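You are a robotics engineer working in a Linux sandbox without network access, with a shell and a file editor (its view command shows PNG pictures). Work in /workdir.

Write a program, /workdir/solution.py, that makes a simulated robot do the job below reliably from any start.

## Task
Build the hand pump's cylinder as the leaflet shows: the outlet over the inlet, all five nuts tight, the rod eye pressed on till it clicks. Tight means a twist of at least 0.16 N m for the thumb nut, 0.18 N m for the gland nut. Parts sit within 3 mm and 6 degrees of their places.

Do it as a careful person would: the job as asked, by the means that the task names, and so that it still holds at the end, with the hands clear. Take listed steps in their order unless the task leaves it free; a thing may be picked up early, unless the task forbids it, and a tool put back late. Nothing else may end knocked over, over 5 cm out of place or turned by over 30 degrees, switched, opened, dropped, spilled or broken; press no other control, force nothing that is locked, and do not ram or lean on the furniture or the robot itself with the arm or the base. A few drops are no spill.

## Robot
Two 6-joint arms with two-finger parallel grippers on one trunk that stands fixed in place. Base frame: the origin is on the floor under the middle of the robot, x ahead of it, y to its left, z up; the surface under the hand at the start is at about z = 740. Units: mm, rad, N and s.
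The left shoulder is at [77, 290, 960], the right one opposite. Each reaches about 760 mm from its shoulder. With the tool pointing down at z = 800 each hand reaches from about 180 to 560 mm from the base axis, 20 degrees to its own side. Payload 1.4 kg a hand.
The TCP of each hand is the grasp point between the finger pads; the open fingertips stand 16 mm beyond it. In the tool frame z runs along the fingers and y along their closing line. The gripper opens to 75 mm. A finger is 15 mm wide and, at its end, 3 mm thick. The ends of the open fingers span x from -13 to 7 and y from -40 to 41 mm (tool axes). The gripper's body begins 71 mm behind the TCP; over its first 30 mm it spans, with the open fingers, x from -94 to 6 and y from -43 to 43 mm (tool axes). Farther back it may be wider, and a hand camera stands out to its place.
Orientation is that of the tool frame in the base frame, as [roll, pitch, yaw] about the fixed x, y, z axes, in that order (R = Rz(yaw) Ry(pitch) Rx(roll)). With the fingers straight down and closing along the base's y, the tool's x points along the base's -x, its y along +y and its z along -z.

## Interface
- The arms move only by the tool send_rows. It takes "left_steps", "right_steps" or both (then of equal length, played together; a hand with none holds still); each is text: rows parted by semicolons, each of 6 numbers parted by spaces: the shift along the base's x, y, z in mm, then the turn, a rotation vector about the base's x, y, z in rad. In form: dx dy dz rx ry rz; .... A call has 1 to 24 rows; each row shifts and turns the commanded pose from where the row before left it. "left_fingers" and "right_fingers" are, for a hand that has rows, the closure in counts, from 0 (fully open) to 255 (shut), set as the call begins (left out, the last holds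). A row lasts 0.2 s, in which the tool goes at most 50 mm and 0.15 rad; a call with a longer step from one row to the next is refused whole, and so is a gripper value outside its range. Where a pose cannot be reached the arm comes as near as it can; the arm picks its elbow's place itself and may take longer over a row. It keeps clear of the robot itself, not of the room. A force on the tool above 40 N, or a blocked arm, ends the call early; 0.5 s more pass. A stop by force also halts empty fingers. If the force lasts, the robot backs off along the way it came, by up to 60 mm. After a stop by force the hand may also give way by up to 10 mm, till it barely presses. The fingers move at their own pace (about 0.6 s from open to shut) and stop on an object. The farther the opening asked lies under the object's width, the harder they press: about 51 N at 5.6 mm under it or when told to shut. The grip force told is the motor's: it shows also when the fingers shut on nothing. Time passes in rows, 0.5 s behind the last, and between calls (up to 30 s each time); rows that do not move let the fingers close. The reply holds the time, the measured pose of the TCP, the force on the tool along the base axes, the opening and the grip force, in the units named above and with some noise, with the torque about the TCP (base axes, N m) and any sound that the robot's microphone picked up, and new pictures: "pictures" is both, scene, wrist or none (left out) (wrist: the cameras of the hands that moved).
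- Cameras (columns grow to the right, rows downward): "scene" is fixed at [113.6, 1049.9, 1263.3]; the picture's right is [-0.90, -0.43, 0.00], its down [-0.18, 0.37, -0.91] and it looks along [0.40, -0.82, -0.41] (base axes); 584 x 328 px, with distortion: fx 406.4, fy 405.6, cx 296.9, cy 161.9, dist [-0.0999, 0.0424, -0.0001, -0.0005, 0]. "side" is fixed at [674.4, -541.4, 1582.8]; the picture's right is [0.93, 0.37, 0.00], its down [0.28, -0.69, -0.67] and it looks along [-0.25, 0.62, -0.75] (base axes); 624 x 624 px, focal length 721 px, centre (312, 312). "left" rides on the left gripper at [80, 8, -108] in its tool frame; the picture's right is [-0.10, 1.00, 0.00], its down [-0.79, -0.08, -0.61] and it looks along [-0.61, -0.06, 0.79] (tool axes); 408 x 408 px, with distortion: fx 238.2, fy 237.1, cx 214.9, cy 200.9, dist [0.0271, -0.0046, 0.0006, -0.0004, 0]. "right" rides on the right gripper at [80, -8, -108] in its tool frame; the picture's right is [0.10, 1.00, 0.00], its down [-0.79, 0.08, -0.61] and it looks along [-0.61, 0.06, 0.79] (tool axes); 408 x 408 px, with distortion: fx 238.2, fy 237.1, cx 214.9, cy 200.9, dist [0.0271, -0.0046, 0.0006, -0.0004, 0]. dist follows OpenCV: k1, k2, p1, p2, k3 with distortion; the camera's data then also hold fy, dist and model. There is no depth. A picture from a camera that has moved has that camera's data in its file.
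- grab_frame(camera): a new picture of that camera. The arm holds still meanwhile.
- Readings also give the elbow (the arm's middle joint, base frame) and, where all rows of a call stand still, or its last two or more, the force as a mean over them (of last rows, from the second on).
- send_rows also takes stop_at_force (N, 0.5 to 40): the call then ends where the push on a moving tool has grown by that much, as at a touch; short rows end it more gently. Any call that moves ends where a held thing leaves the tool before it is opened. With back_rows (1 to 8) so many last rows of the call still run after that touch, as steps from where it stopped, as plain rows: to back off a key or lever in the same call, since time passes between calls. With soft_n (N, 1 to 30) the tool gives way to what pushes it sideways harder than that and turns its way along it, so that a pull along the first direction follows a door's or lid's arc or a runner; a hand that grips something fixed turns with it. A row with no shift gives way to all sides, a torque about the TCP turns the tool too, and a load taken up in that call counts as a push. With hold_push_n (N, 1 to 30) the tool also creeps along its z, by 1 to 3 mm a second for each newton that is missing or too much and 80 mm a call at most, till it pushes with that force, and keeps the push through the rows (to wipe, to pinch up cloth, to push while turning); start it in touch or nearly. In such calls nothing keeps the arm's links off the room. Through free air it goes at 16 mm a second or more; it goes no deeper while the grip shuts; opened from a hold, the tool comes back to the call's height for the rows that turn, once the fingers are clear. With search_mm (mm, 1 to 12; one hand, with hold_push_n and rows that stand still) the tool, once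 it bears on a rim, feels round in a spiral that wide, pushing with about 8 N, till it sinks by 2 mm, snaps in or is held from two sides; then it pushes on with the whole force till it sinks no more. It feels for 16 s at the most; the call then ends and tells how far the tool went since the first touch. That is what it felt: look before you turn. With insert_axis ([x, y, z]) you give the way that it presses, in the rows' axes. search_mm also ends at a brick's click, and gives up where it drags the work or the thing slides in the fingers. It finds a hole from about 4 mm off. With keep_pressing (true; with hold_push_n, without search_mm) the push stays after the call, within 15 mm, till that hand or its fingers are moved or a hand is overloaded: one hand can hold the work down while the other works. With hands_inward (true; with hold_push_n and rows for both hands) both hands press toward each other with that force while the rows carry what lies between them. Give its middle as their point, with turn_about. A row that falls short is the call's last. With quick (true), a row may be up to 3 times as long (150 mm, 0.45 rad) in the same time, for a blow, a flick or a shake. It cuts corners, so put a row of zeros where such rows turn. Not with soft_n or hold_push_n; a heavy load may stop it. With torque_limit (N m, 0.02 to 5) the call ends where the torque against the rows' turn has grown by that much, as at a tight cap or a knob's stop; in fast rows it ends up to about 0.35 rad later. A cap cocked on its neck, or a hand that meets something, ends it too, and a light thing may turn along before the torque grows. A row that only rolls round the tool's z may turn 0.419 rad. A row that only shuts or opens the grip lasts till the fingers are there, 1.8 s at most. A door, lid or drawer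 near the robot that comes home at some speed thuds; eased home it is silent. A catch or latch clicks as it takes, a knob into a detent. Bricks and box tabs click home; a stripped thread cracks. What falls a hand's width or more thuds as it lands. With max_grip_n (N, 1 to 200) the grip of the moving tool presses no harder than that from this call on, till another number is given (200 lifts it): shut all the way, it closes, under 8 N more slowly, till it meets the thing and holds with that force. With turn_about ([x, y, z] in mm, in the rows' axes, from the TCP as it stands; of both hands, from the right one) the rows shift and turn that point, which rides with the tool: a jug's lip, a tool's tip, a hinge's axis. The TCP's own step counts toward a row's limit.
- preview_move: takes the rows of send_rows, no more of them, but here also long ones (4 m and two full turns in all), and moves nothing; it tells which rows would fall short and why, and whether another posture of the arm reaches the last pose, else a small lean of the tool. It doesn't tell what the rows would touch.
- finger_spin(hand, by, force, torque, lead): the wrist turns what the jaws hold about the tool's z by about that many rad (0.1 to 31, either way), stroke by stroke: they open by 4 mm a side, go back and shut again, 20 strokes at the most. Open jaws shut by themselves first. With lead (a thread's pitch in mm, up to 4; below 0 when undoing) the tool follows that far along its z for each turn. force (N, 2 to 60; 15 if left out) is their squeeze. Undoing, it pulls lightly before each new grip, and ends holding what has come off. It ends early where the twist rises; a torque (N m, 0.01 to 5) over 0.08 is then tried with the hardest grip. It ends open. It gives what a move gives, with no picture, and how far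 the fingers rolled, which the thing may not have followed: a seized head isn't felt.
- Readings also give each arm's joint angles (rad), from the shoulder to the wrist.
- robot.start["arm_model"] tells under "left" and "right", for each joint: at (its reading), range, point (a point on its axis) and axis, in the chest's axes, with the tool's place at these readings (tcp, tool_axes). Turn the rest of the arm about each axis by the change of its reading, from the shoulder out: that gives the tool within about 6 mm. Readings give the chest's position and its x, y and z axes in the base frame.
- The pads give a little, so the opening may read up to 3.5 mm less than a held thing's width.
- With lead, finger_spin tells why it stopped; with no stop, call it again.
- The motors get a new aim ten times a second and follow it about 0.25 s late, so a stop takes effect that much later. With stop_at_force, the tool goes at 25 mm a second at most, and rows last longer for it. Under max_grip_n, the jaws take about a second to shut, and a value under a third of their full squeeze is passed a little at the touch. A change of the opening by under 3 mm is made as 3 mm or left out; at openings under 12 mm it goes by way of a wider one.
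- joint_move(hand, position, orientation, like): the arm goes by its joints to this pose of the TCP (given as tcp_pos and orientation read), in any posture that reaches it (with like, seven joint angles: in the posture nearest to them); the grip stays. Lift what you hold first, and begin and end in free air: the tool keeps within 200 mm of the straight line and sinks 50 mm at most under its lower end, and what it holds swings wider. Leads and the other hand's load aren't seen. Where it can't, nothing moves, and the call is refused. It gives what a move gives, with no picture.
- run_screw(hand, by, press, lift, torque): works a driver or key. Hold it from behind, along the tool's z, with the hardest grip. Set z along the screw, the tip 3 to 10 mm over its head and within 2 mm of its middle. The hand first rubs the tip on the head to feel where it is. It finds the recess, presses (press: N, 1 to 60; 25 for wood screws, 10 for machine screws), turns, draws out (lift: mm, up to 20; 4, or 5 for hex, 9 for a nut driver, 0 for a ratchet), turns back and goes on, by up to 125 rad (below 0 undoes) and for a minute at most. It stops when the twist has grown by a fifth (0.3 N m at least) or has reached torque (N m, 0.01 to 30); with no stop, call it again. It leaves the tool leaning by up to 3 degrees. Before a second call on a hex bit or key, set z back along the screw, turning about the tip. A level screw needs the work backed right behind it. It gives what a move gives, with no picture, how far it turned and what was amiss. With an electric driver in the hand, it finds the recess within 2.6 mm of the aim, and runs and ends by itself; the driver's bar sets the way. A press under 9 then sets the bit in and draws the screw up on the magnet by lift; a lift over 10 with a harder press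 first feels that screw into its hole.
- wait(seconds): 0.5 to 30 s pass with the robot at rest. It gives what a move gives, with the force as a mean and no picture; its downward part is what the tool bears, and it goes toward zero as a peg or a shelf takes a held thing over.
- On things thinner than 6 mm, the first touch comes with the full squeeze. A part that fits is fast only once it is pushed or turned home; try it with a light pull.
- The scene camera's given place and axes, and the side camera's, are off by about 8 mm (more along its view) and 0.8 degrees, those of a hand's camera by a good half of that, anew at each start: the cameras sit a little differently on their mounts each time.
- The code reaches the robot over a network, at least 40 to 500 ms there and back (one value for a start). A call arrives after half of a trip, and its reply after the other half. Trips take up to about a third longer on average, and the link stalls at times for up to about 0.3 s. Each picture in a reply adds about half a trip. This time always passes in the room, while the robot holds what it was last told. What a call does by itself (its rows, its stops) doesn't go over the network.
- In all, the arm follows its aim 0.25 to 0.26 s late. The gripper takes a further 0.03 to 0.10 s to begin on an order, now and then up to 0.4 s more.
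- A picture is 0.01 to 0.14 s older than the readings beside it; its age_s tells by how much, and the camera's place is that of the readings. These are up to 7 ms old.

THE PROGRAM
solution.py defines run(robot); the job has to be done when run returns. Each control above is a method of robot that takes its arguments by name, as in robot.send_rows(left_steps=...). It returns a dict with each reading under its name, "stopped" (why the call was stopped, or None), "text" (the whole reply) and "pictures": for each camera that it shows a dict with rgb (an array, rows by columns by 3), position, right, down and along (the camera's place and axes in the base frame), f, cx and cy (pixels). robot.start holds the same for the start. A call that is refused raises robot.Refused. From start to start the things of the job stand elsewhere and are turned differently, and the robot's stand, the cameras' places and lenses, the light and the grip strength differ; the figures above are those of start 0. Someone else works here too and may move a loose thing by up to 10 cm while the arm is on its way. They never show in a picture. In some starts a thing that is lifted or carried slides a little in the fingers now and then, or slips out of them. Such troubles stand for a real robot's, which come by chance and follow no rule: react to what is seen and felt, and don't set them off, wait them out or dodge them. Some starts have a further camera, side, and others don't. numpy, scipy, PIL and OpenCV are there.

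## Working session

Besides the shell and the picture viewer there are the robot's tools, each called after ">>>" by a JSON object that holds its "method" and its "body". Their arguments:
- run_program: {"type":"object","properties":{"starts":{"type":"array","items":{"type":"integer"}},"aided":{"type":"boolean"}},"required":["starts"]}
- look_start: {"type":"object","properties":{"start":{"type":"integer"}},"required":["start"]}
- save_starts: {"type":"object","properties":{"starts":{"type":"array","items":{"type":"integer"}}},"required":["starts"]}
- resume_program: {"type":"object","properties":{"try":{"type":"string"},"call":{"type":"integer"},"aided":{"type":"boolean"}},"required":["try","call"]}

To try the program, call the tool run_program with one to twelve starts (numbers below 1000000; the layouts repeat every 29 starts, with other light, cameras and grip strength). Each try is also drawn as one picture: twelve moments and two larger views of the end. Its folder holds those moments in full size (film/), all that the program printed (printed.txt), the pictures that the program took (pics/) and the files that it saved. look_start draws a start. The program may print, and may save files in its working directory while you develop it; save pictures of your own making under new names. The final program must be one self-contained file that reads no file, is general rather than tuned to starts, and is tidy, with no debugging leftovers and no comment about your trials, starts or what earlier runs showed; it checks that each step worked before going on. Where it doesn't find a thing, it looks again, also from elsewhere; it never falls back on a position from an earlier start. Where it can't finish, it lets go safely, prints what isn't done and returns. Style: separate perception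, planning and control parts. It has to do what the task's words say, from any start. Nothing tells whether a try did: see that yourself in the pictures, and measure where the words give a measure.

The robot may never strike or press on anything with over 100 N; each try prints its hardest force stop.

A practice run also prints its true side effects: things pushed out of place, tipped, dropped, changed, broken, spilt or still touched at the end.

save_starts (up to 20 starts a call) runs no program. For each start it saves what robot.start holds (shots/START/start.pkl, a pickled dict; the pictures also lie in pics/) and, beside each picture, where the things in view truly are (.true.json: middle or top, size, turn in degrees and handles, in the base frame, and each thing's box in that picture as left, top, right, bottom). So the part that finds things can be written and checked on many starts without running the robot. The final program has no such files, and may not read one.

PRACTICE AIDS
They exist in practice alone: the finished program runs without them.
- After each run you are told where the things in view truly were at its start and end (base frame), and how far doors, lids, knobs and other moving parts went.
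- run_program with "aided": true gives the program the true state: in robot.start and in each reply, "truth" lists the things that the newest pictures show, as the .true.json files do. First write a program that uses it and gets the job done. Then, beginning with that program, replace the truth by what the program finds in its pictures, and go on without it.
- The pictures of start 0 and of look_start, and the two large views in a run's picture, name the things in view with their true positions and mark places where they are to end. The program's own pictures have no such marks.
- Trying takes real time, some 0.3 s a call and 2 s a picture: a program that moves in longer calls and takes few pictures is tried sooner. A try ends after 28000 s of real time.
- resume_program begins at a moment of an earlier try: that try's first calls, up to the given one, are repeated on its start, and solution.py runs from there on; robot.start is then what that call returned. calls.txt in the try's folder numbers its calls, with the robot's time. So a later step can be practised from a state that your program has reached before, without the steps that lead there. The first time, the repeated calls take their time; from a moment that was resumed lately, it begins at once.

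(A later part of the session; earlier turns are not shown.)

```bash
cd /workdir && ls && wc -l src/*.py exp/*.py && cat shim.sh && cat solution.py && cat src/a_geometry.py
```

```text
exp
pics
runs
shim.sh
shots
solution.py
src
start0
truth.py
v
   208 src/a_geometry.py
   237 src/b_models.py
   403 src/c_estimate.py
   323 src/d_detect.py
   186 src/e_plan.py
   162 src/f_control.py
    84 src/g_task.py
    70 exp/base.py
    42 exp/close.py
    28 exp/d1.py
    11 exp/d2.py
    16 exp/d3.py
    60 exp/dev.py
    28 exp/dims.py
    20 exp/dims2.py
     9 exp/e2.py
    18 exp/e3.py
    33 exp/e4.py
    19 exp/e5.py
    18 exp/e6.py
    11 exp/e7.py
   132 exp/edges.py
    35 exp/errmodel.py
    18 exp/fitcams.py
    52 exp/fitdims.py
    56 exp/fitfinger.py
    63 exp/ins.py
    22 exp/lay.py
    27 exp/lib.py
    36 exp/mock.py
    31 exp/nut.py
    29 exp/rep.py
    15 exp/stair.py
     5 exp/sv.py
    28 exp/t1.py
    21 exp/t2.py
    22 exp/tour.py
    25 exp/vis.py
    14 exp/x1.py
    19 exp/x2.py
    19 exp/x3.py
  2655 total
#!/bin/sh
printf "import sys\nsys.path.insert(0,'/workdir/exp')\nfrom $1 import run\n" > /workdir/solution.py
import sys
sys.path.insert(0,'/workdir/exp')
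from x3 import run
"""Builds the hand pump's cylinder from its loose parts.

Sections: geometry and kinematics; models of the parts and the hand; perception
(one filter for the arms' errors and the parts' poses, and the search for parts);
planning (clearance, paths, grasps); control (soft-joint motion); the task's steps.
Units are mm, rad, N and s, and poses are 4 x 4 matrices in the base frame.
"""
import itertools
from collections import namedtuple

import cv2
import numpy as np
from scipy import ndimage
from scipy.optimize import least_squares
from scipy.sparse.csgraph import shortest_path
from scipy.spatial import ConvexHull
from scipy.spatial.transform import Rotation

# ======================================================================================
# Geometry and kinematics
# ======================================================================================

EX, EY, EZ = np.eye(3)
TABLE = 740.0
SIDE = {"left": 1, "right": -1}
JOINT_LOW = np.array([-2.583, -1.536, 0.035, -1.536, 0.035, -2.059]) + 0.105
JOINT_HIGH = np.array([3.019, 2.059, 3.054, 1.536, 3.107, 2.059]) - 0.105
FINGERS_DOWN = np.diag([-1.0, 1.0, -1.0])
UPPER_ARM, FOREARM, WRIST_DROP = 264.0, np.array([245.0, 0.0, 60.0]), 74.0
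WRIST_TO_TCP = np.array([-44.0, 0.0, -166.3])


def norm(v):
    return np.linalg.norm(v, axis=-1)


def unit(v):
    return v / (norm(v)[..., None] + 1e-12)


def skew(v):
    return np.cross(np.eye(3), np.asarray(v, float)[..., None, :])


def turn(vector):
    """Rotation matrices for rotation vectors."""
    angle = norm(vector)[..., None, None] + 1e-12
    k = skew(vector) / angle
    return np.eye(3) + np.sin(angle) * k + (1 - np.cos(angle)) * k @ k


def about(axis, angle):
    return turn(np.asarray(angle, float)[..., None] * axis)


def turn_vector(R):
    return Rotation.from_matrix(R).as_rotvec()


def turn_between(a, b):
    """The shortest rotation that takes direction a to direction b."""
    axis = np.cross(a, b)
    return turn(unit(axis + 1e-9 * EX) * np.arctan2(norm(axis), a @ b))


def wrap(angle, period=2 * np.pi):
    return (angle + period / 2) % period - period / 2


def pose(p=(0, 0, 0), R=np.eye(3)):
    p = np.asarray(p, float)
    T = np.zeros(np.broadcast_shapes(p.shape[:-1], R.shape[:-2]) + (4, 4))
    T[..., :3, :3], T[..., :3, 3], T[..., 3, 3] = R, p, 1
    return T


def origin(T):
    return T[..., :3, 3]


def axes(T):
    return T[..., :3, :3]


def yaw_of(T):
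    return np.arctan2(T[..., 1, 0], T[..., 0, 0])


def tilt_of(T):
    return np.arccos(np.clip(T[..., 2, 2], -1, 1))


def inverse(T):
    R = np.swapaxes(axes(T), -1, -2)
    return pose(-(R @ origin(T)[..., None])[..., 0], R)


def apply(T, points):
    """Points (n x 3, or one) carried by a pose or by each of a stack of poses."""
    points = np.asarray(points, float)
    if points.ndim == 1:
        return axes(T) @ points + origin(T)
    return points @ np.swapaxes(axes(T), -1, -2) + origin(T)[..., None, :]


def shifted(T, shift):
    return pose(origin(T) + shift, axes(T))


def nudged(T, motion):
    """The pose shifted by motion[:3] and turned about its own origin by motion[3:]."""
    return pose(origin(T) + motion[..., :3], turn(motion[..., 3:]) @ axes(T))


def motion_between(A, B):
    return np.r_[origin(B) - origin(A), turn_vector(axes(B) @ axes(A).T)]


def lever(offset):
    """Carries a small motion from one point to the point at this offset from it."""
    L = np.eye(6)
    L[:3, 3:] = -skew(offset)
    return L


def arm_base(hand):
    return np.array([60.0, 300.0 * SIDE[hand], 960.0])


def heading(hand, point):
    offset = np.asarray(point)[..., :2] - arm_base(hand)[:2]
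    return np.arctan2(offset[..., 1], offset[..., 0])


def reach_of(hand, point):
    return norm(np.asarray(point)[..., :2] - arm_base(hand)[:2])


def tool_axes(yaw, pitch=0.0, roll=0.0):
    """Fingers down, then leaning toward the direction yaw by pitch, the camera behind."""
    return about(EZ, yaw) @ about(EY, -np.asarray(pitch)) @ about(EZ, roll) @ FINGERS_DOWN


def chain(hand, q):
    """A point on each joint's axis, each axis, and the tool's pose."""
    s, q = SIDE[hand], np.moveaxis(np.asarray(q, float), -1, 0)
    R1 = about(EZ, -s * q[0])
    R2 = R1 @ about(EY, q[1])
    R3 = R2 @ about(EY, q[2] - np.pi / 2)
    R4 = R3 @ about(EY, q[3] - np.pi / 2)
    R5 = R4 @ about(EX, s * (q[4] - np.pi / 2))
    R6 = R5 @ about(EZ, s * q[5])
    shoulder = arm_base(hand) + 20 * R1[..., 0]
    elbow = shoulder + UPPER_ARM * R2[..., 2]
    fore = elbow + R3 @ FOREARM
    wrist = fore - WRIST_DROP * R4[..., 2]
    points = np.stack([shoulder - 20 * R1[..., 0], shoulder, elbow, fore, wrist, wrist], -2)
    spins = np.stack([-s * R1[..., 2], R1[..., 1], R1[..., 1], R1[..., 1],
                      s * R4[..., 0], s * R5[..., 2]], -2)
    return points, spins, pose(wrist + R6 @ WRIST_TO_TCP, R6 @ FINGERS_DOWN)


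def forward(hand, q):
    return chain(hand, q)[2]


def jacobian(hand, q):
    points, spins, T = chain(hand, q)
    return np.vstack([np.cross(spins, origin(T) - points).T, spins.T])


def joints_for(hand, T):
    """Joint angles for tool poses; NaN where the arm is too short."""
    s, R = SIDE[hand], axes(T) @ FINGERS_DOWN
    wrist = origin(T) - R @ WRIST_TO_TCP - arm_base(hand)
    yaw = np.arctan2(wrist[..., 1], wrist[..., 0])
    M = about(EZ, -yaw) @ R
    lean = np.arcsin(np.clip(-M[..., 1, 2], -1, 1))
    pitch = np.arctan2(M[..., 0, 2], M[..., 2, 2])
    roll = np.arctan2(M[..., 1, 0], M[..., 1, 1])
    r = norm(wrist[..., :2]) - 20 + WRIST_DROP * np.sin(pitch)
    z = wrist[..., 2] + WRIST_DROP * np.cos(pitch)
    fore = norm(FOREARM)
    cosine = (r * r + z * z - UPPER_ARM ** 2 - fore ** 2) / (2 * UPPER_ARM * fore)
    bend = np.arccos(np.where(abs(cosine) < 1, cosine, np.nan))
    q2 = np.arctan2(r, z) - np.arctan2(fore * np.sin(bend), UPPER_ARM + fore * cosine)
    q3 = bend + np.arctan2(FOREARM[2], FOREARM[0])
    return np.stack([-s * yaw, q2, q3, pitch - q2 - q3 + np.pi, s * lean + np.pi / 2, s * roll], -1)


def joint_room(q):
    """Distance to the nearest joint limit or to the stretched elbow; negative if beyond."""
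    room = np.minimum(q - JOINT_LOW, JOINT_HIGH - q).min(-1)
    return np.nan_to_num(np.minimum(room, q[..., 2] - 0.45), nan=-1.0)


def gravity_torque(hand, q):
    """What the links' weight puts on each joint, in N m."""
    points, spins, T = chain(hand, q)
    p = np.moveaxis(points, -2, 0)
    masses = [(1.47, (p[1] + p[2]) / 2), (0.98, (p[2] + p[3]) / 2), (0.47, 0.3 * p[3] + 0.7 * p[4]),
              (0.4, p[4] + 20 * T[..., :3, 2]), (0.7, p[4] + 80 * T[..., :3, 2])]
    torque = np.zeros(np.shape(q))
    for link, (mass, centre) in enumerate(masses):
        moment = np.cross(centre[..., None, :] - points, -9.81e-3 * mass * EZ)
        torque += (moment * spins).sum(-1) * (np.arange(6) <= link + 1)
    return torque
```

```bash
cd /workdir && cat src/b_models.py
```

```text
# ======================================================================================
# Models of the parts and of the hand
# ======================================================================================


def along_segment(a, b, step):
    """Evenly spread points on a segment, and its direction at each."""
    a, b = np.asarray(a, float), np.asarray(b, float)
    count = max(1, int(round(norm(b - a) / step)))
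    return a + (np.arange(count)[:, None] + 0.5) / count * (b - a), np.tile(unit(b - a), (count, 1))


def joined(pieces):
    """One array of points and one of directions out of several such pairs."""
    pieces = list(pieces) + [(np.zeros((0, 3)), np.zeros((0, 3)))]
    return np.vstack([p[0] for p in pieces]), np.vstack([p[1] for p in pieces])


class Tube:
    """A cylinder, bored or solid, round the z axis of its frame."""

    def __init__(self, radius, low, high, bore=0.0, frame=pose(), opaque=True, rims=(True, True)):
        self.radius, self.low, self.high, self.bore = radius, low, high, bore
        self.frame, self.into, self.opaque, self.rims = frame, inverse(frame), opaque, rims

    def edges(self, eye, step):
        """Points and directions of the outline that an eye at this place sees."""
        eye, pieces = apply(self.into, eye), []

        def rim(radius, z, whole):
            count = max(10, int(2 * np.pi * radius / step))
            angle = (np.arange(count) + 0.5) * 2 * np.pi / count
            out = np.c_[np.cos(angle), np.sin(angle), 0 * angle]
            out = out if whole else out[out @ eye > radius]
            pieces.append((radius * out + z * EZ, np.cross(EZ, out)))

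        ends = (self.low, eye[2] < self.low), (self.high, eye[2] > self.high)
        for shown, (z, facing) in zip(self.rims, ends):
            if shown:
                rim(self.radius, z, facing or not self.opaque)
                if self.bore and facing:
                    rim(self.bore, z, True)
        if norm(eye[:2]) > 1.05 * self.radius and self.high > self.low:
            for sign in (1, -1):
                angle = np.arctan2(eye[1], eye[0]) + sign * np.arccos(self.radius / norm(eye[:2]))
                foot = self.radius * np.array([np.cos(angle), np.sin(angle), 0])
                pieces.append(along_segment(foot + self.low * EZ, foot + self.high * EZ, step))
        points, directions = joined(pieces)
        return apply(self.frame, points), directions @ axes(self.frame).T

    def hides(self, points, eye, grow):
        """Which points this shape, grown by some mm, hides from the eye."""
        if not self.opaque or self.bore > 15 or self.high == self.low:
            return np.zeros(len(points), bool)
        p = apply(self.into, points)
        d = apply(self.into, eye) - p + 1e-9
        a = (d[:, :2] ** 2).sum(1)
        b = (p[:, :2] * d[:, :2]).sum(1) / a
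        spread = b * b - ((p[:, :2] ** 2).sum(1) - (self.radius + grow) ** 2) / a
        half = np.sqrt(np.maximum(spread, 0))
        ends = (np.array([[self.low - grow], [self.high + grow]]) - p[:, 2]) / d[:, 2]
        enter = np.maximum(np.maximum(-b - half, ends.min(0)), 0)
        return (spread > 0) & (enter < np.minimum(np.minimum(half - b, ends.max(0)), 1))

    def distance(self, points):
        p = apply(self.into, points)
        r = norm(p[:, :2])
        across = np.maximum(r - self.radius, self.bore - r) if self.bore > 15 else r - self.radius
        d = np.stack([across, np.maximum(self.low - p[:, 2], p[:, 2] - self.high)], -1)
        return norm(np.maximum(d, 0)) + np.minimum(d.max(-1), 0)

    def surface(self, step):
        count = max(6, int(2 * np.pi * self.radius / step))
        angle, z = np.meshgrid(np.arange(count) * 2 * np.pi / count,
                               np.linspace(self.low, self.high, 2 + int((self.high - self.low) / step)))
        points = np.stack([self.radius * np.cos(angle), self.radius * np.sin(angle), z], -1)
        return apply(self.frame, points.reshape(-1, 3))


class Ball:
    opaque = True

    def __init__(self, radius):
        self.radius, self.centre = radius, radius * EZ

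    def edges(self, eye, step):
        sight, ratio = unit(eye - self.centre), min(self.radius / norm(eye - self.centre), 1)
        count = max(10, int(2 * np.pi * self.radius / step))
        out = about(sight, np.arange(count) * 2 * np.pi / count) @ unit(np.cross(sight, [0.3, 0.1, 0.01]))
        points = self.centre + self.radius * (ratio * sight + np.sqrt(1 - ratio ** 2) * out)
        return points, np.cross(sight, out)

    def hides(self, points, eye, grow):
        d = eye - points
        t = np.clip(((self.centre - points) * d).sum(1) / (d * d).sum(1), 0, 1)
        return norm(points + d * t[:, None] - self.centre) < self.radius + grow

    def distance(self, points):
        return norm(points - self.centre) - self.radius

    def surface(self, step):
        ways = np.array([v for v in itertools.product((-1.0, 0.0, 1.0), repeat=3) if any(v)])
        return self.centre + self.radius * unit(ways)


class Solid:
    """A convex solid, given by its corners."""

    opaque = True

    def __init__(self, corners):
        self.corners = np.array(corners, float)
        self.planes = np.unique(ConvexHull(self.corners).equations.round(6), axis=0)
        on = abs(self.corners @ self.planes[:, :3].T + self.planes[:, 3]) < 1e-2
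        self.ridges = [(i, j, on[i] & on[j]) for i, j in itertools.combinations(range(len(on)), 2)
                       if (on[i] & on[j]).sum() > 1]

    def edges(self, eye, step):
        facing = self.planes @ np.r_[eye, 1] > 0
        return joined(along_segment(self.corners[i], self.corners[j], step)
                      for i, j, faces in self.ridges if facing[faces].any())

    def hides(self, points, eye, grow):
        height = points @ self.planes[:, :3].T + self.planes[:, 3] - grow
        rate = (eye - points) @ self.planes[:, :3].T + 1e-9
        t = -height / rate
        return np.where(rate < 0, t, 0).max(1, initial=0) < np.where(rate > 0, t, 1).min(1, initial=1)

    def distance(self, points):
        return (points @ self.planes[:, :3].T + self.planes[:, 3]).max(1)

    def surface(self, step):
        ridges = joined(along_segment(self.corners[i], self.corners[j], step) for i, j, _ in self.ridges)
        return np.vstack([self.corners, ridges[0]])


def block(xs, ys, zs):
    return Solid(list(itertools.product(xs, ys, zs)))


def ring(radius, z, place=(0, 0, 0)):
    """The rim of a hole in a flat face."""
    return Tube(radius, z, z, frame=pose(place), opaque=False, rims=(False, True))


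def pipe(height):
    return Tube(5.6, 45, 70, frame=pose(height * EZ, about(EY, np.pi / 2)), rims=(False, True))


# Each part's frame lies in the middle of its underside, with z up as it is built in.
# The pipes of the foot and of the head point along x.
ROD_PLACES = np.array([[34.0, 34, 0], [-34, 34, 0], [-34, -34, 0], [34, -34, 0]])
PLATE_TOP, BOSS_TOP, ROD_TOP, BOARD_TOP = 22.9, 44.0, 168.0, 12.0
EYE_RING = pose(24 * EZ, about(EX, np.pi / 2))
SHAPES = {
    "foot": [block((-44.5, 44.5), (-44.5, 44.5), (0.5, PLATE_TOP)), Tube(22.5, PLATE_TOP, 42.5), pipe(13.0),
             Tube(20.9, 42.5, BOSS_TOP, 10.0, rims=(False, True))]
    + [Tube(2.8, PLATE_TOP, ROD_TOP, frame=pose(place)) for place in ROD_PLACES],
    "ball": [Ball(9.2)],
    "barrel seal": [Tube(28.4, 0, 4, 23.0)],
    "barrel": [Tube(26.7, 0, 115, 23.0, opaque=False)],
    "piston": [Tube(22.4, 0, 15), Tube(4.7, 15, 163)],
    "disc": [Tube(19.0, 0, 4, 5.5)],
    "head": [block((-45, 45), (-45, 45), (5, 18.8)), Tube(9.8, 18.8, 35, 5.6), pipe(11.8)]
    + [ring(4.0, 18.8, place) for place in ROD_PLACES],
    "thumb nut": [Tube(11.1, 4, 14, 2.9), Tube(6.5, 0, 4, 2.9, rims=(True, False))],
    "gland seal": [Tube(9.8, 0, 5, 5.6)],
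    "gland nut": [Tube(14.4, 0, 17, 5.2), ring(10.0, 0)],
    "buffer": [Tube(11.8, 0, 10, 5.2)],
    "eye": [Tube(9.0, 0, 17), Tube(8.0, -3, 3, 4.0, frame=EYE_RING), ring(5.0, 0)],
    "board": [block((-115, 115), (-95, 95), (0, BOARD_TOP))],
}
PARTS = ["foot", "head", "piston", "barrel", "ball", "barrel seal", "disc", "gland seal", "gland nut", "buffer",
         "eye"] + 4 * ["thumb nut"]
LARGE, SEALS = PARTS[:4], ("barrel seal", "disc", "gland seal")
TWO_WAY = SEALS + ("barrel", "buffer")  # alike at both ends
# The angles between a part's axis and the vertical at which it rests on a flat top.
RESTS = {"barrel": (0, 90), "piston": (0, 97), "buffer": (0, 90), "thumb nut": (0, 90, 180),
         "gland nut": (0, 90, 180), "eye": (0, 90)}
# The least and the most of a part's two tints and of its brightness against its surroundings.
COLOURS = {"ball": ((0, 0, -0.7), (0.15, 0.3, 0.1)), "barrel seal": ((0.7, 0, -0.4), (1.3, 0.35, 0.7)),
           "disc": ((-0.8, -0.9, -0.3), (-0.3, -0.4, 0.7)), "gland seal": ((-1.1, 0.3, -0.7), (-0.25, 0.8, 0.3)),
           "buffer": ((-0.1, -0.1, -2.2), (0.15, 0.2, -0.8)), "thumb nut": ((0.15, 0.65, -1), (0.5, 1.7, 0.7)),
           "gland nut": ((0, -0.05, -0.8), (0.2, 0.5, 0.5)), "eye": ((0.2, 0.9, -0.2), (0.4, 2.2, 0.6)),
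           "barrel": ((-0.1, -0.05, -0.3), (-0.02, 0.08, 0.05))}
LEAFLET_WIDTH, LEAFLET_SECTION = 420.0, ((-6, 0), (92, 270), (200, 0))
SURFACE = {kind: np.vstack([shape.surface(7.0) for shape in shapes]) for kind, shapes in SHAPES.items()}
MIDDLE = {kind: EZ * points[:, 2].max() / 2 for kind, points in SURFACE.items()}

# A finger's section at each level z of the tool frame: x of its back and front, and its thickness.
FINGER = np.array([[16.0, -6, 5, 2.7], [2, -18.6, 5, 5.2], [-11, -30, 5, 7.6],
                   [-40, -58, 5.3, 19.5], [-55, -88, 6, 24]])
# The line of a finger that its own camera sees against the background; y counts from the pad.
FINGER_LINE = np.array([[-47.0, 2.0, -29.6], [-18.6, 0.15, 1.9], [-5.6, 0.1, 15.8], [4.3, 0.15, 16.1],
                        [4.95, 2.7, 16.5], [5.1, 7.6, -11.3], [5.3, 22.3, -47.2]])
FINGER_SOLIDS = [Solid([(x, y, z) for z, back, front, thick in FINGER[i:i + 2]
                        for x in (back, front) for y in (0, thick)]) for i in range(len(FINGER) - 1)]
PALM = block((-94, 7), (-70, 70), (-110, -55))
MOUNTS = {"left": pose([79.3, 7.8, -108.1], turn(np.array([-0.4965, -0.5472, 1.6017]))),
          "right": pose([79.3, -9.0, -108.0], turn(np.array([-0.5336, -0.4836, 1.4156])))}


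def hand_spheres(hand, width):
    """The hand as spheres in the tool frame: rows of x, y, z and radius."""
    rows = []
    for z in np.r_[16:-12:-4.0, -15:-56:-5.0]:
        back, front, thick = (np.interp(-z, -FINGER[:, 0], FINGER[:, k]) for k in (1, 2, 3))
        xs, ys = np.linspace(back, front, int((front - back) / 5) + 2), np.linspace(0, thick, int(thick / 4.5) + 2)
        rows += [(x, side * (width / 2 + y), z, 0) for x in xs for y in ys for side in (1, -1)
                 if x in (back, front) or y in (0, thick)]
    half = max(46, width / 2 + 25)
    rows += [(x, y, z, 6) for x in np.linspace(-88, 0, 11) for y in np.linspace(6 - half, half - 6, 11)
             for z in (-62, -76, -90) if z == -62 or x in (-88, 0) or abs(y) > half - 7]
    rows += [(-45, 0, z, 34) for z in (-105, -130, -155, -180)]
    rows += [(x, 8 * SIDE[hand], -122, 9) for x in range(0, 70, 12)] + [(83, 8 * SIDE[hand], -116, 17)]
    return np.array(rows, float)


class FingerPair:
    """Both fingers at some opening, as the hand's own camera sees them."""

    def __init__(self, width):
        self.width = width

    def edges(self, eye, step):
        lines = [(FINGER_LINE + EY * self.width / 2) * [1, side, 1] for side in (1, -1)]
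        return joined(along_segment(a, b, step / 3 if norm(b - a) < 13 else step)
                      for line in lines for a, b in zip(line, line[1:]))

    def hides(self, points, eye, grow):
        hidden = PALM.hides(points, eye, grow)
        for side, solid in itertools.product((1, -1), FINGER_SOLIDS):
            mirror, gap = np.array([1, side, 1]), EY * self.width / 2
            hidden |= solid.hides(points * mirror - gap, eye * mirror - gap, grow)
        return hidden
```

```bash
cd /workdir && cat src/c_estimate.py
```

```text
# ======================================================================================
# Perception: pictures, outlines laid on their edges, and the filter
# ======================================================================================

Reading = namedtuple("Reading", "joints slack width")  # slack: each joint's side of its backlash
Outline = namedtuple("Outline", "points directions")
Fit = namedtuple("Fit", "motion information pull quality count surprise")
DIRECTIONS = 12


def sample(image, pixels):
    pixels = pixels.astype(np.float32)
    return cv2.remap(image, pixels[..., 0], pixels[..., 1], cv2.INTER_LINEAR, borderMode=cv2.BORDER_REPLICATE)


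class View:
    """A hand camera's picture with the readings that go with it."""

    def __init__(self, hand, picture, reading):
        self.hand, self.reading, self.rgb = hand, reading, np.asarray(picture["rgb"])
        self.focal = np.array([picture["f"], picture.get("fy", picture["f"])])
        self.centre = np.array([picture["cx"], picture["cy"]])
        self.distortion = np.array(picture.get("dist", np.zeros(5)), float)
        self.size = np.array(self.rgb.shape[1::-1])
        self.smooth = cv2.GaussianBlur(self.rgb.astype(np.float32), (0, 0), 0.6)
        self.grain = float(np.median(self.contrast(self.smooth[:, 1:], self.smooth[:, :-1])))
        self._maps = None

    @staticmethod
    def contrast(a, b):
        return norm(a - b) / ((a + b).mean(-1) / 2 + 25)

    def strength(self, contrast):
        """From 0 for the picture's grain to 1 for a clear edge."""
        return np.clip((contrast - 1.5 * self.grain) / (0.07 + 1.5 * self.grain), 0, 1)

    def pixels(self, camera, points):
        local = (points - origin(camera)) @ axes(camera)
        depth = np.maximum(local[..., 2], 1)
        x, y = local[..., 0] / depth, local[..., 1] / depth
        r = np.minimum(x * x + y * y, 3)
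        k1, k2, p1, p2, k3 = self.distortion
        gain = 1 + r * (k1 + r * (k2 + r * k3))
        bent = np.stack([x * gain + 2 * p1 * x * y + p2 * (r + 2 * x * x),
                         y * gain + p1 * (r + 2 * y * y) + 2 * p2 * x * y], -1)
        return bent * self.focal + self.centre

    def on_plane(self, camera, pixels, z):
        """Where the rays of these pixels meet the level plane at height z."""
        matrix = np.array([[self.focal[0], 0, self.centre[0]], [0, self.focal[1], self.centre[1]], [0, 0, 1]])
        flat = cv2.undistortPoints(np.array(pixels, float).reshape(-1, 1, 2), matrix, self.distortion)[:, 0]
        rays = np.c_[flat, np.ones(len(flat))] @ axes(camera).T
        return origin(camera) + rays * ((z - camera[2, 3]) / np.minimum(rays[:, 2], -1e-3))[:, None]

    def past_hand(self, mount):
        """Which pixels the view's own hand leaves free."""
        free = np.ones(self.rgb.shape[:2], np.uint8)
        fingers = [(solid.corners + EY * self.reading.width / 2) * [1, side, 1]
                   for solid in FINGER_SOLIDS for side in (1, -1)]
        for corners in fingers + [PALM.corners]:
            cv2.fillConvexPoly(free, cv2.convexHull(self.pixels(mount, corners).astype(np.int32)), 0)
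        return ndimage.binary_erosion(free, iterations=5)

    def inside(self, pixels, border=4):
        return ((pixels > border) & (pixels < self.size - 1 - border)).all(-1)

    def projected(self, camera, outline):
        """An outline's pixels, and the normals to it in the picture."""
        pixels = self.pixels(camera, outline.points)
        along = unit(self.pixels(camera, outline.points + 0.1 * outline.directions) - pixels)
        return pixels, np.c_[along[:, 1], -along[:, 0]]

    def flow(self, camera, points, pivot):
        """How the points' pixels move with a small motion about the pivot: n x 2 x 6."""
        here = self.pixels(camera, points)
        shift = np.stack([(self.pixels(camera, points + 0.01 * e) - here) / 0.01 for e in np.eye(3)], -1)
        return np.concatenate([shift, -shift @ skew(points - pivot)], -1)

    def edge_maps(self):
        """For each direction of a normal, how well an edge with that normal passes each pixel."""
        if self._maps is None:
            image = cv2.GaussianBlur(self.smooth, (0, 0), 0.7)
            level = image.mean(2, keepdims=True) + 25
            gx, gy = (cv2.Sobel(image, -1, *order) / 6 / level for order in ((1, 0), (0, 1)))
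            angles = np.arange(DIRECTIONS) * np.pi / DIRECTIONS
            slopes = np.stack([norm(gx * np.cos(a) + gy * np.sin(a)) for a in angles])
            alignment = (slopes / (slopes.max(0) + 1e-6)) ** 4
            self._maps = (255 * self.strength(slopes) * alignment).astype(np.uint8)
        return self._maps

    def edge_evidence(self, pixels, normals):
        """From 0 to 1, how well an edge with each normal passes each pixel."""
        slot = np.round(np.arctan2(normals[..., 1], normals[..., 0]) / np.pi * DIRECTIONS).astype(int)
        at = np.clip(np.round(pixels).astype(int), 0, self.size - 1)
        return self.edge_maps()[slot % DIRECTIONS, at[..., 1], at[..., 0]] / 255

    def nearest_edges(self, pixels, normals, reach):
        """For each pixel the offset along its normal to the likeliest edge, and that edge's strength."""
        steps = np.arange(-reach - 1, reach + 1.01, 0.5)
        grid = pixels[:, None] + normals[:, None] * steps[:, None]
        along = np.c_[-normals[:, 1], normals[:, 0]][:, None]
        profile = sum(sample(self.smooth, grid + k * along) for k in (-1, 0, 1)) / 3
        slope = norm(profile[:, 2:] - profile[:, :-2])
        contrast = self.contrast(profile[:, 2:], profile[:, :-2])[:, 1:-1]
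        peak = (slope[:, 1:-1] >= slope[:, :-2]) & (slope[:, 1:-1] > slope[:, 2:])
        merit = peak * np.minimum(contrast, 0.3) ** 0.7 * np.exp(-0.5 * (steps[2:-2] / (0.6 * reach)) ** 2)
        row, best = np.arange(len(pixels)), merit.argmax(1)
        a, b, c = (slope[row, best + k] for k in range(3))
        offset = steps[2:-2][best] + 0.25 * (a - c) / np.minimum(a - 2 * b + c, -1e-6)
        strength = self.strength(contrast[row, best]) * (merit[row, best] > 0)
        return np.where(strength > 0, offset, 0), strength


def bare_outline(view, camera, shapes, T, spacing):
    """The outline of shapes at a pose with nothing else in the way, a point every so many pixels."""
    eye = apply(inverse(T), origin(camera))
    pieces = [shape.edges(eye, max(norm(eye), 90) / view.focal[0] * spacing) for shape in shapes]
    points, directions = joined(pieces)
    source = np.repeat(np.arange(len(pieces)), [len(piece[0]) for piece in pieces])
    shown = np.ones(len(points), bool)
    for k, shape in enumerate(shapes if len(shapes) > 1 else ()):
        shown &= (source == k) | ~shape.hides(points, eye, -0.4)
    return Outline(apply(T, points[shown]), directions[shown] @ axes(T).T)


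def moved(outline, pivot, motion):
    R = turn(motion[3:])
    return Outline((outline.points - pivot) @ R.T + pivot + motion[:3], outline.directions @ R.T)


def coarse_motions(view, camera, outline, pivot, spread, count, budget=6000):
    """The best few motions of an outline on a grid that covers three sigmas of the spread."""
    every = 1 + len(outline.points) // 150
    outline = Outline(outline.points[::every], outline.directions[::every])
    pixels, normals = view.projected(camera, outline)
    values, vectors = np.linalg.eigh(spread)
    root = vectors * np.sqrt(np.maximum(values, 0))
    flow = view.flow(camera, outline.points, pivot) @ root
    across = (flow * normals[..., None]).sum(1)
    values, vectors = np.linalg.eigh(across.T @ across / len(across))
    sigma, cell = np.sqrt(np.maximum(values, 1e-9)), 0.9
    while np.prod(2 * (3.2 * sigma // cell) + 1) > 2 * budget:
        cell *= 1.1
    ticks = [np.arange(-(3.2 * s // cell), 3.2 * s // cell + 1) * cell / s for s in sigma]
    grid = np.stack(np.meshgrid(*ticks), -1).reshape(-1, 6)
    grid = grid[norm(grid) < 3.6]
    shifts = (grid @ vectors.T @ flow.reshape(-1, 6).T).reshape(len(grid), -1, 2)
    score = view.edge_evidence(pixels + shifts, normals).mean(1) - 0.008 * (grid ** 2).sum(1)
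    motions = []
    while len(motions) < count and np.isfinite(score.max()):
        best = score.argmax()
        motions.append(root @ vectors @ grid[best])
        score[norm((grid - grid[best]) * sigma) < 2.5 * cell] = -np.inf
    return motions


def refined(view, camera, outline, pivot, spread, motion):
    """Lays an outline on the nearest edges, starting from a motion; the spread is the prior."""
    prior = np.linalg.inv(spread + np.diag([1e-4] * 3 + [1e-9] * 3))
    for reach in (3.5, 2.5, 2.0, 1.5):
        here = moved(outline, pivot, motion)
        pixels, normals = view.projected(camera, here)
        offset, strength = view.nearest_edges(pixels, normals, reach)
        J = (view.flow(camera, here.points, pivot + motion[:3]) * normals[..., None]).sum(1)
        step = np.zeros(6)
        for _ in range(4):
            weight = strength / (1 + ((offset - J @ step) / (0.3 * reach)) ** 2) / 0.6 ** 2
            information, pull = J.T @ (J * weight[:, None]), J.T @ (weight * (offset + J @ motion))
            step = np.linalg.solve(information + prior, pull) - motion
        motion = motion + step
    quality = np.mean(strength * np.exp(-0.5 * ((offset - J @ step) / 0.7) ** 2))
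    return Fit(motion, information, pull, quality, len(offset), motion @ prior @ motion)


class Calibration:
    """How an arm truly stands, given what its motors read."""

    BASE, OFFSET, LOCAL, BACKLASH, SAG, MOUNT = (slice(6 * k, 6 * k + 6) for k in range(6))
    MEAN = np.r_[np.zeros(4), -0.015, np.zeros(13), -0.0031, -0.0005, -0.0003, -0.0011, -0.0022, -0.0016,
                 0, 0.0006, 0.0002, 0.0065, 0.005, 0, np.zeros(6)]
    SIGMA = np.r_[10, 8, 5, 0.004, 0.01, 0.004, 0.012, 0.012, 0.012, 0.045, 0.035, 0.035,
                  np.full(6, 0.0016), np.full(6, 0.0008), 1e-5, 0.0006, 0.0006, 0.0025, 0.002, 1e-5,
                  6, 5, 6, 0.005, 0.005, 0.005]

    def __init__(self, hand, slots, mount):
        self.hand, self.slots, self.nominal_mount = hand, slots, mount
        self.values = self.MEAN.copy()
        self.last_joints = np.zeros(6)

    def base(self):
        centre = pose(arm_base(self.hand))
        return nudged(centre, self.values[self.BASE]) @ inverse(centre)

    def mount(self):
        return nudged(self.nominal_mount, self.values[self.MOUNT])

    def offsets(self, q, slack):
        v = self.values
        return (v[self.OFFSET] + v[self.LOCAL] + v[self.BACKLASH] * slack
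                + v[self.SAG] * gravity_torque(self.hand, q))

    def tool(self, q, slack=0.0):
        """The tool's true pose at these readings."""
        return self.base() @ forward(self.hand, q + self.offsets(q, slack))

    def joints(self, T):
        """The readings at which the tool truly has this pose, with the backlash at its middle."""
        q = joints_for(self.hand, inverse(self.base()) @ T)
        return q - self.offsets(q - self.values[self.OFFSET], 0.0)

    def nearest_joints(self, T, guess):
        """The readings within the limits that bring the tool nearest to a pose, its place first."""
        low, high = np.maximum(JOINT_LOW + 0.005, [-9, -9, 0.45, -9, -9, -9]), JOINT_HIGH - 0.005
        return least_squares(lambda q: motion_between(self.tool(q), T) * [1, 1, 1, 40, 40, 40],
                             np.clip(guess, low + 1e-4, high - 1e-4), bounds=(low, high), max_nfev=20).x

    def tool_gradient(self, reading):
        """How the tool's true pose changes with the values: 6 x 36."""
        q = reading.joints
        J = jacobian(self.hand, q + self.offsets(q, reading.slack))
        return np.hstack([lever(origin(forward(self.hand, q)) - arm_base(self.hand)), J, J, J * reading.slack,
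                          J * gravity_torque(self.hand, q), np.zeros((6, 6))])


class Thing:
    """A part with its pose in the frame of its carrier: a hand's name, another thing, or None."""

    def __init__(self, kind, slots, shapes=None):
        self.kind, self.slots, self.shapes = kind, slots, shapes or SHAPES[kind]
        self.carrier, self.local, self.surface = None, pose(), SURFACE.get(kind)


class World:
    """A Kalman filter over both arms' errors and the poses of all things."""

    ARM_SLOTS, MOST_THINGS = 36, 20

    def __init__(self, mounts):
        self.arms = {hand: Calibration(hand, slice(i * self.ARM_SLOTS, (i + 1) * self.ARM_SLOTS), mounts[hand])
                     for i, hand in enumerate(SIDE)}
        self.things, self.readings = [], {}
        self.fixtures = []  # solids in the base frame that must not be touched
        self.covariance = np.zeros((2 * self.ARM_SLOTS + 6 * self.MOST_THINGS,) * 2)
        for arm in self.arms.values():
            self.forget(arm.slots, np.diag(arm.SIGMA ** 2))

    def forget(self, slots, covariance):
        self.covariance[slots, :] = self.covariance[:, slots] = 0
        self.covariance[slots, slots] = covariance

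    def add(self, kind, T, shift, tilt, spin=0.0):
        used = {thing.slots.start for thing in self.things}
        start = next(s for s in range(2 * self.ARM_SLOTS, len(self.covariance), 6) if s not in used)
        self.things.append(Thing(kind, slice(start, start + 6)))
        self.place(self.things[-1], T, shift, tilt, spin)
        return self.things[-1]

    def place(self, thing, T, shift, tilt, spin=0.0, carrier=None):
        """Sets a pose anew; the sigmas are along and about the carrier's axes."""
        thing.carrier, thing.local = carrier, T
        self.forget(thing.slots, np.diag(np.r_[shift * np.ones(3), tilt, tilt, spin] ** 2))

    def loosen(self, thing, shift, tilt=0.0, spin=0.0):
        self.covariance[thing.slots, thing.slots] += np.diag(np.r_[shift * np.ones(3), tilt, tilt, spin] ** 2)

    def every(self, kind):
        return [thing for thing in self.things if thing.kind == kind]

    def the(self, kind):
        return self.every(kind)[0]

    def held_by(self, hand):
        return [thing for thing in self.things if thing.carrier == hand]

    def missing(self):
        return [kind for kind in dict.fromkeys(PARTS) if len(self.every(kind)) < PARTS.count(kind)]

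    def middle_of(self, thing):
        return apply(self.pose_of(thing), MIDDLE[thing.kind])

    def off_board(self, points):
        """How far points lie outside the board's outline; negative inside."""
        board = self.the("board").local
        return (abs(((points - origin(board)) @ axes(board))[..., :2]) - [115, 95]).max(-1)

    def floor_under(self, points):
        return TABLE + BOARD_TOP * (self.off_board(points) < 0)

    def resting(self, kind, R, places):
        """The poses of a part, so turned, that lies on the table or the board with its middle over the places."""
        offsets = (SURFACE[kind] - MIDDLE[kind]) @ R.T
        height = (self.floor_under(places[..., None, :] + 0.9 * offsets) - offsets[:, 2]).max(-1)
        return pose(places * [1, 1, 0] + height[..., None] * EZ - R @ MIDDLE[kind], R)

    def note(self, hand, reading):
        """Takes a new reading; what was learnt of an arm's local error fades as it moves on."""
        arm, self.readings[hand] = self.arms[hand], reading
        keep = np.exp(-0.05 - norm(reading.joints - arm.last_joints) / 0.8)
        local = np.arange(arm.slots.start, arm.slots.stop)[arm.LOCAL]
        arm.last_joints = reading.joints
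        arm.values[arm.LOCAL] *= keep
        self.covariance[local, :] *= keep
        self.covariance[:, local] *= keep
        self.covariance[local, local] += (1 - keep ** 2) * arm.SIGMA[arm.LOCAL] ** 2

    def pose_of(self, body):
        """The pose of a thing, of a hand's tool, or of the base (None)."""
        if isinstance(body, Thing):
            return self.pose_of(body.carrier) @ body.local
        return pose() if body is None else self.arms[body].tool(*self.readings[body][:2])

    def camera_of(self, view):
        arm = self.arms[view.hand]
        return arm.tool(*view.reading[:2]) @ arm.mount()

    def gradient(self, body, pivot):
        """How a body moves about the pivot with the filter's state."""
        G = np.zeros((6, len(self.covariance)))
        if isinstance(body, Thing):
            G = self.gradient(body.carrier, pivot)
            into_base = np.kron(np.eye(2), axes(self.pose_of(body.carrier)))
            G[:, body.slots] += lever(pivot - origin(self.pose_of(body))) @ into_base
        elif body is not None:
            arm = self.arms[body]
            G[:, arm.slots] = lever(pivot - origin(self.pose_of(body))) @ arm.tool_gradient(self.readings[body])
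        return G

    def gradient_in_view(self, view, body, pivot):
        """The same, as the view's camera sees it."""
        arm, G = self.arms[view.hand], self.gradient(body, pivot) - self.gradient(view.hand, pivot)
        into_base = np.kron(np.eye(2), axes(self.pose_of(view.hand)))
        G[:, arm.slots][:, arm.MOUNT] -= lever(pivot - origin(self.camera_of(view))) @ into_base
        return G

    def outline(self, view, shapes, T, own=None, spacing=3.5):
        """The outline of shapes at a pose, without what the fingers or other things hide."""
        camera, tool = self.camera_of(view), self.arms[view.hand].tool(*view.reading[:2])
        points, directions = bare_outline(view, camera, shapes, T, spacing)
        shown = view.inside(view.pixels(camera, points))
        points, directions = points[shown], directions[shown]
        screens = [(thing.shapes, self.pose_of(thing), 0.8 if thing.carrier == view.hand else -0.8)
                   for thing in self.things if thing is not own]
        screens.append(([FingerPair(view.reading.width)], tool, 0.3 if own in self.held_by(view.hand) else 1.5))
        for screen, frame, grow in screens if own != view.hand else screens[:-1]:
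            into = inverse(frame)
            for shape in screen if len(points) else ():
                shown = ~shape.hides(apply(into, points), apply(into, origin(camera)), grow)
                points, directions = points[shown], directions[shown]
        return Outline(points, directions)

    def match(self, view, shapes, T, spread, own=None, tries=2):
        """The best fit of shapes near a pose, or None if too little of them is in sight."""
        camera, outline = self.camera_of(view), self.outline(view, shapes, T, own)
        if len(outline.points) < 10:
            return None
        fits = []
        for motion in coarse_motions(view, camera, outline, origin(T), spread, tries):
            if norm(motion[:3]) + 50 * norm(motion[3:]) > 3:
                there = self.outline(view, shapes, nudged(T, motion), own)
                outline = moved(there, origin(T) + motion[:3], -motion)
            if len(outline.points) >= 10:
                fits.append(refined(view, camera, outline, origin(T), spread, motion))
        return max(fits, key=lambda fit: fit.quality - 0.006 * fit.surprise, default=None)

    def correct(self, G, information, pull):
        """The filter's update for a measurement of G times the state's error."""
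        cross = self.covariance @ G.T
        gain = cross @ np.linalg.inv(np.eye(len(G)) + information @ G @ cross)
        self.covariance -= gain @ information @ cross.T
        self.covariance = (self.covariance + self.covariance.T) / 2
        change = gain @ pull
        for arm in self.arms.values():
            arm.values += change[arm.slots]
        for thing in self.things:
            thing.local = nudged(thing.local, change[thing.slots])

    def measure(self, view, body, least=0.4):
        """Fits a thing (or the hand's own fingers) in a view, and learns from a good fit."""
        T = self.pose_of(body)
        shapes = body.shapes if isinstance(body, Thing) else [FingerPair(view.reading.width)]
        size = np.ptp(body.surface, axis=0).max() / 2 if isinstance(body, Thing) else 200.0
        sight = origin(T) - origin(self.camera_of(view))
        pixel = norm(sight) / view.focal[0]
        blur = np.diag([(0.1 + 0.15 * pixel) ** 2] * 3 + [(0.002 + 0.3 * pixel / size) ** 2] * 3)
        blur[:3, :3] += np.outer(sight, sight) * (0.3 * pixel / size) ** 2
        G = self.gradient_in_view(view, body, origin(T))
        fit = self.match(view, shapes, T, G @ self.covariance @ G.T + blur, body)
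        if fit and fit.quality > least and fit.surprise < 25:
            damping = np.linalg.inv(np.eye(6) + fit.information @ blur)
            self.correct(G, damping @ fit.information, damping @ fit.pull)
        return fit

    def observe(self, view, fingers=False):
        """Learns from all things in a view, the large and near ones first; gives their fits."""
        self.note(view.hand, view.reading)
        if fingers:
            self.measure(view, view.hand, 0.55)
        eye = origin(self.camera_of(view))
        ranked = sorted(self.things, key=lambda thing: norm(origin(self.pose_of(thing)) - eye)
                        / np.ptp(thing.surface, axis=0).max())
        return {thing: self.measure(view, thing) for thing in ranked if thing.carrier not in set(SIDE) - {view.hand}}
```

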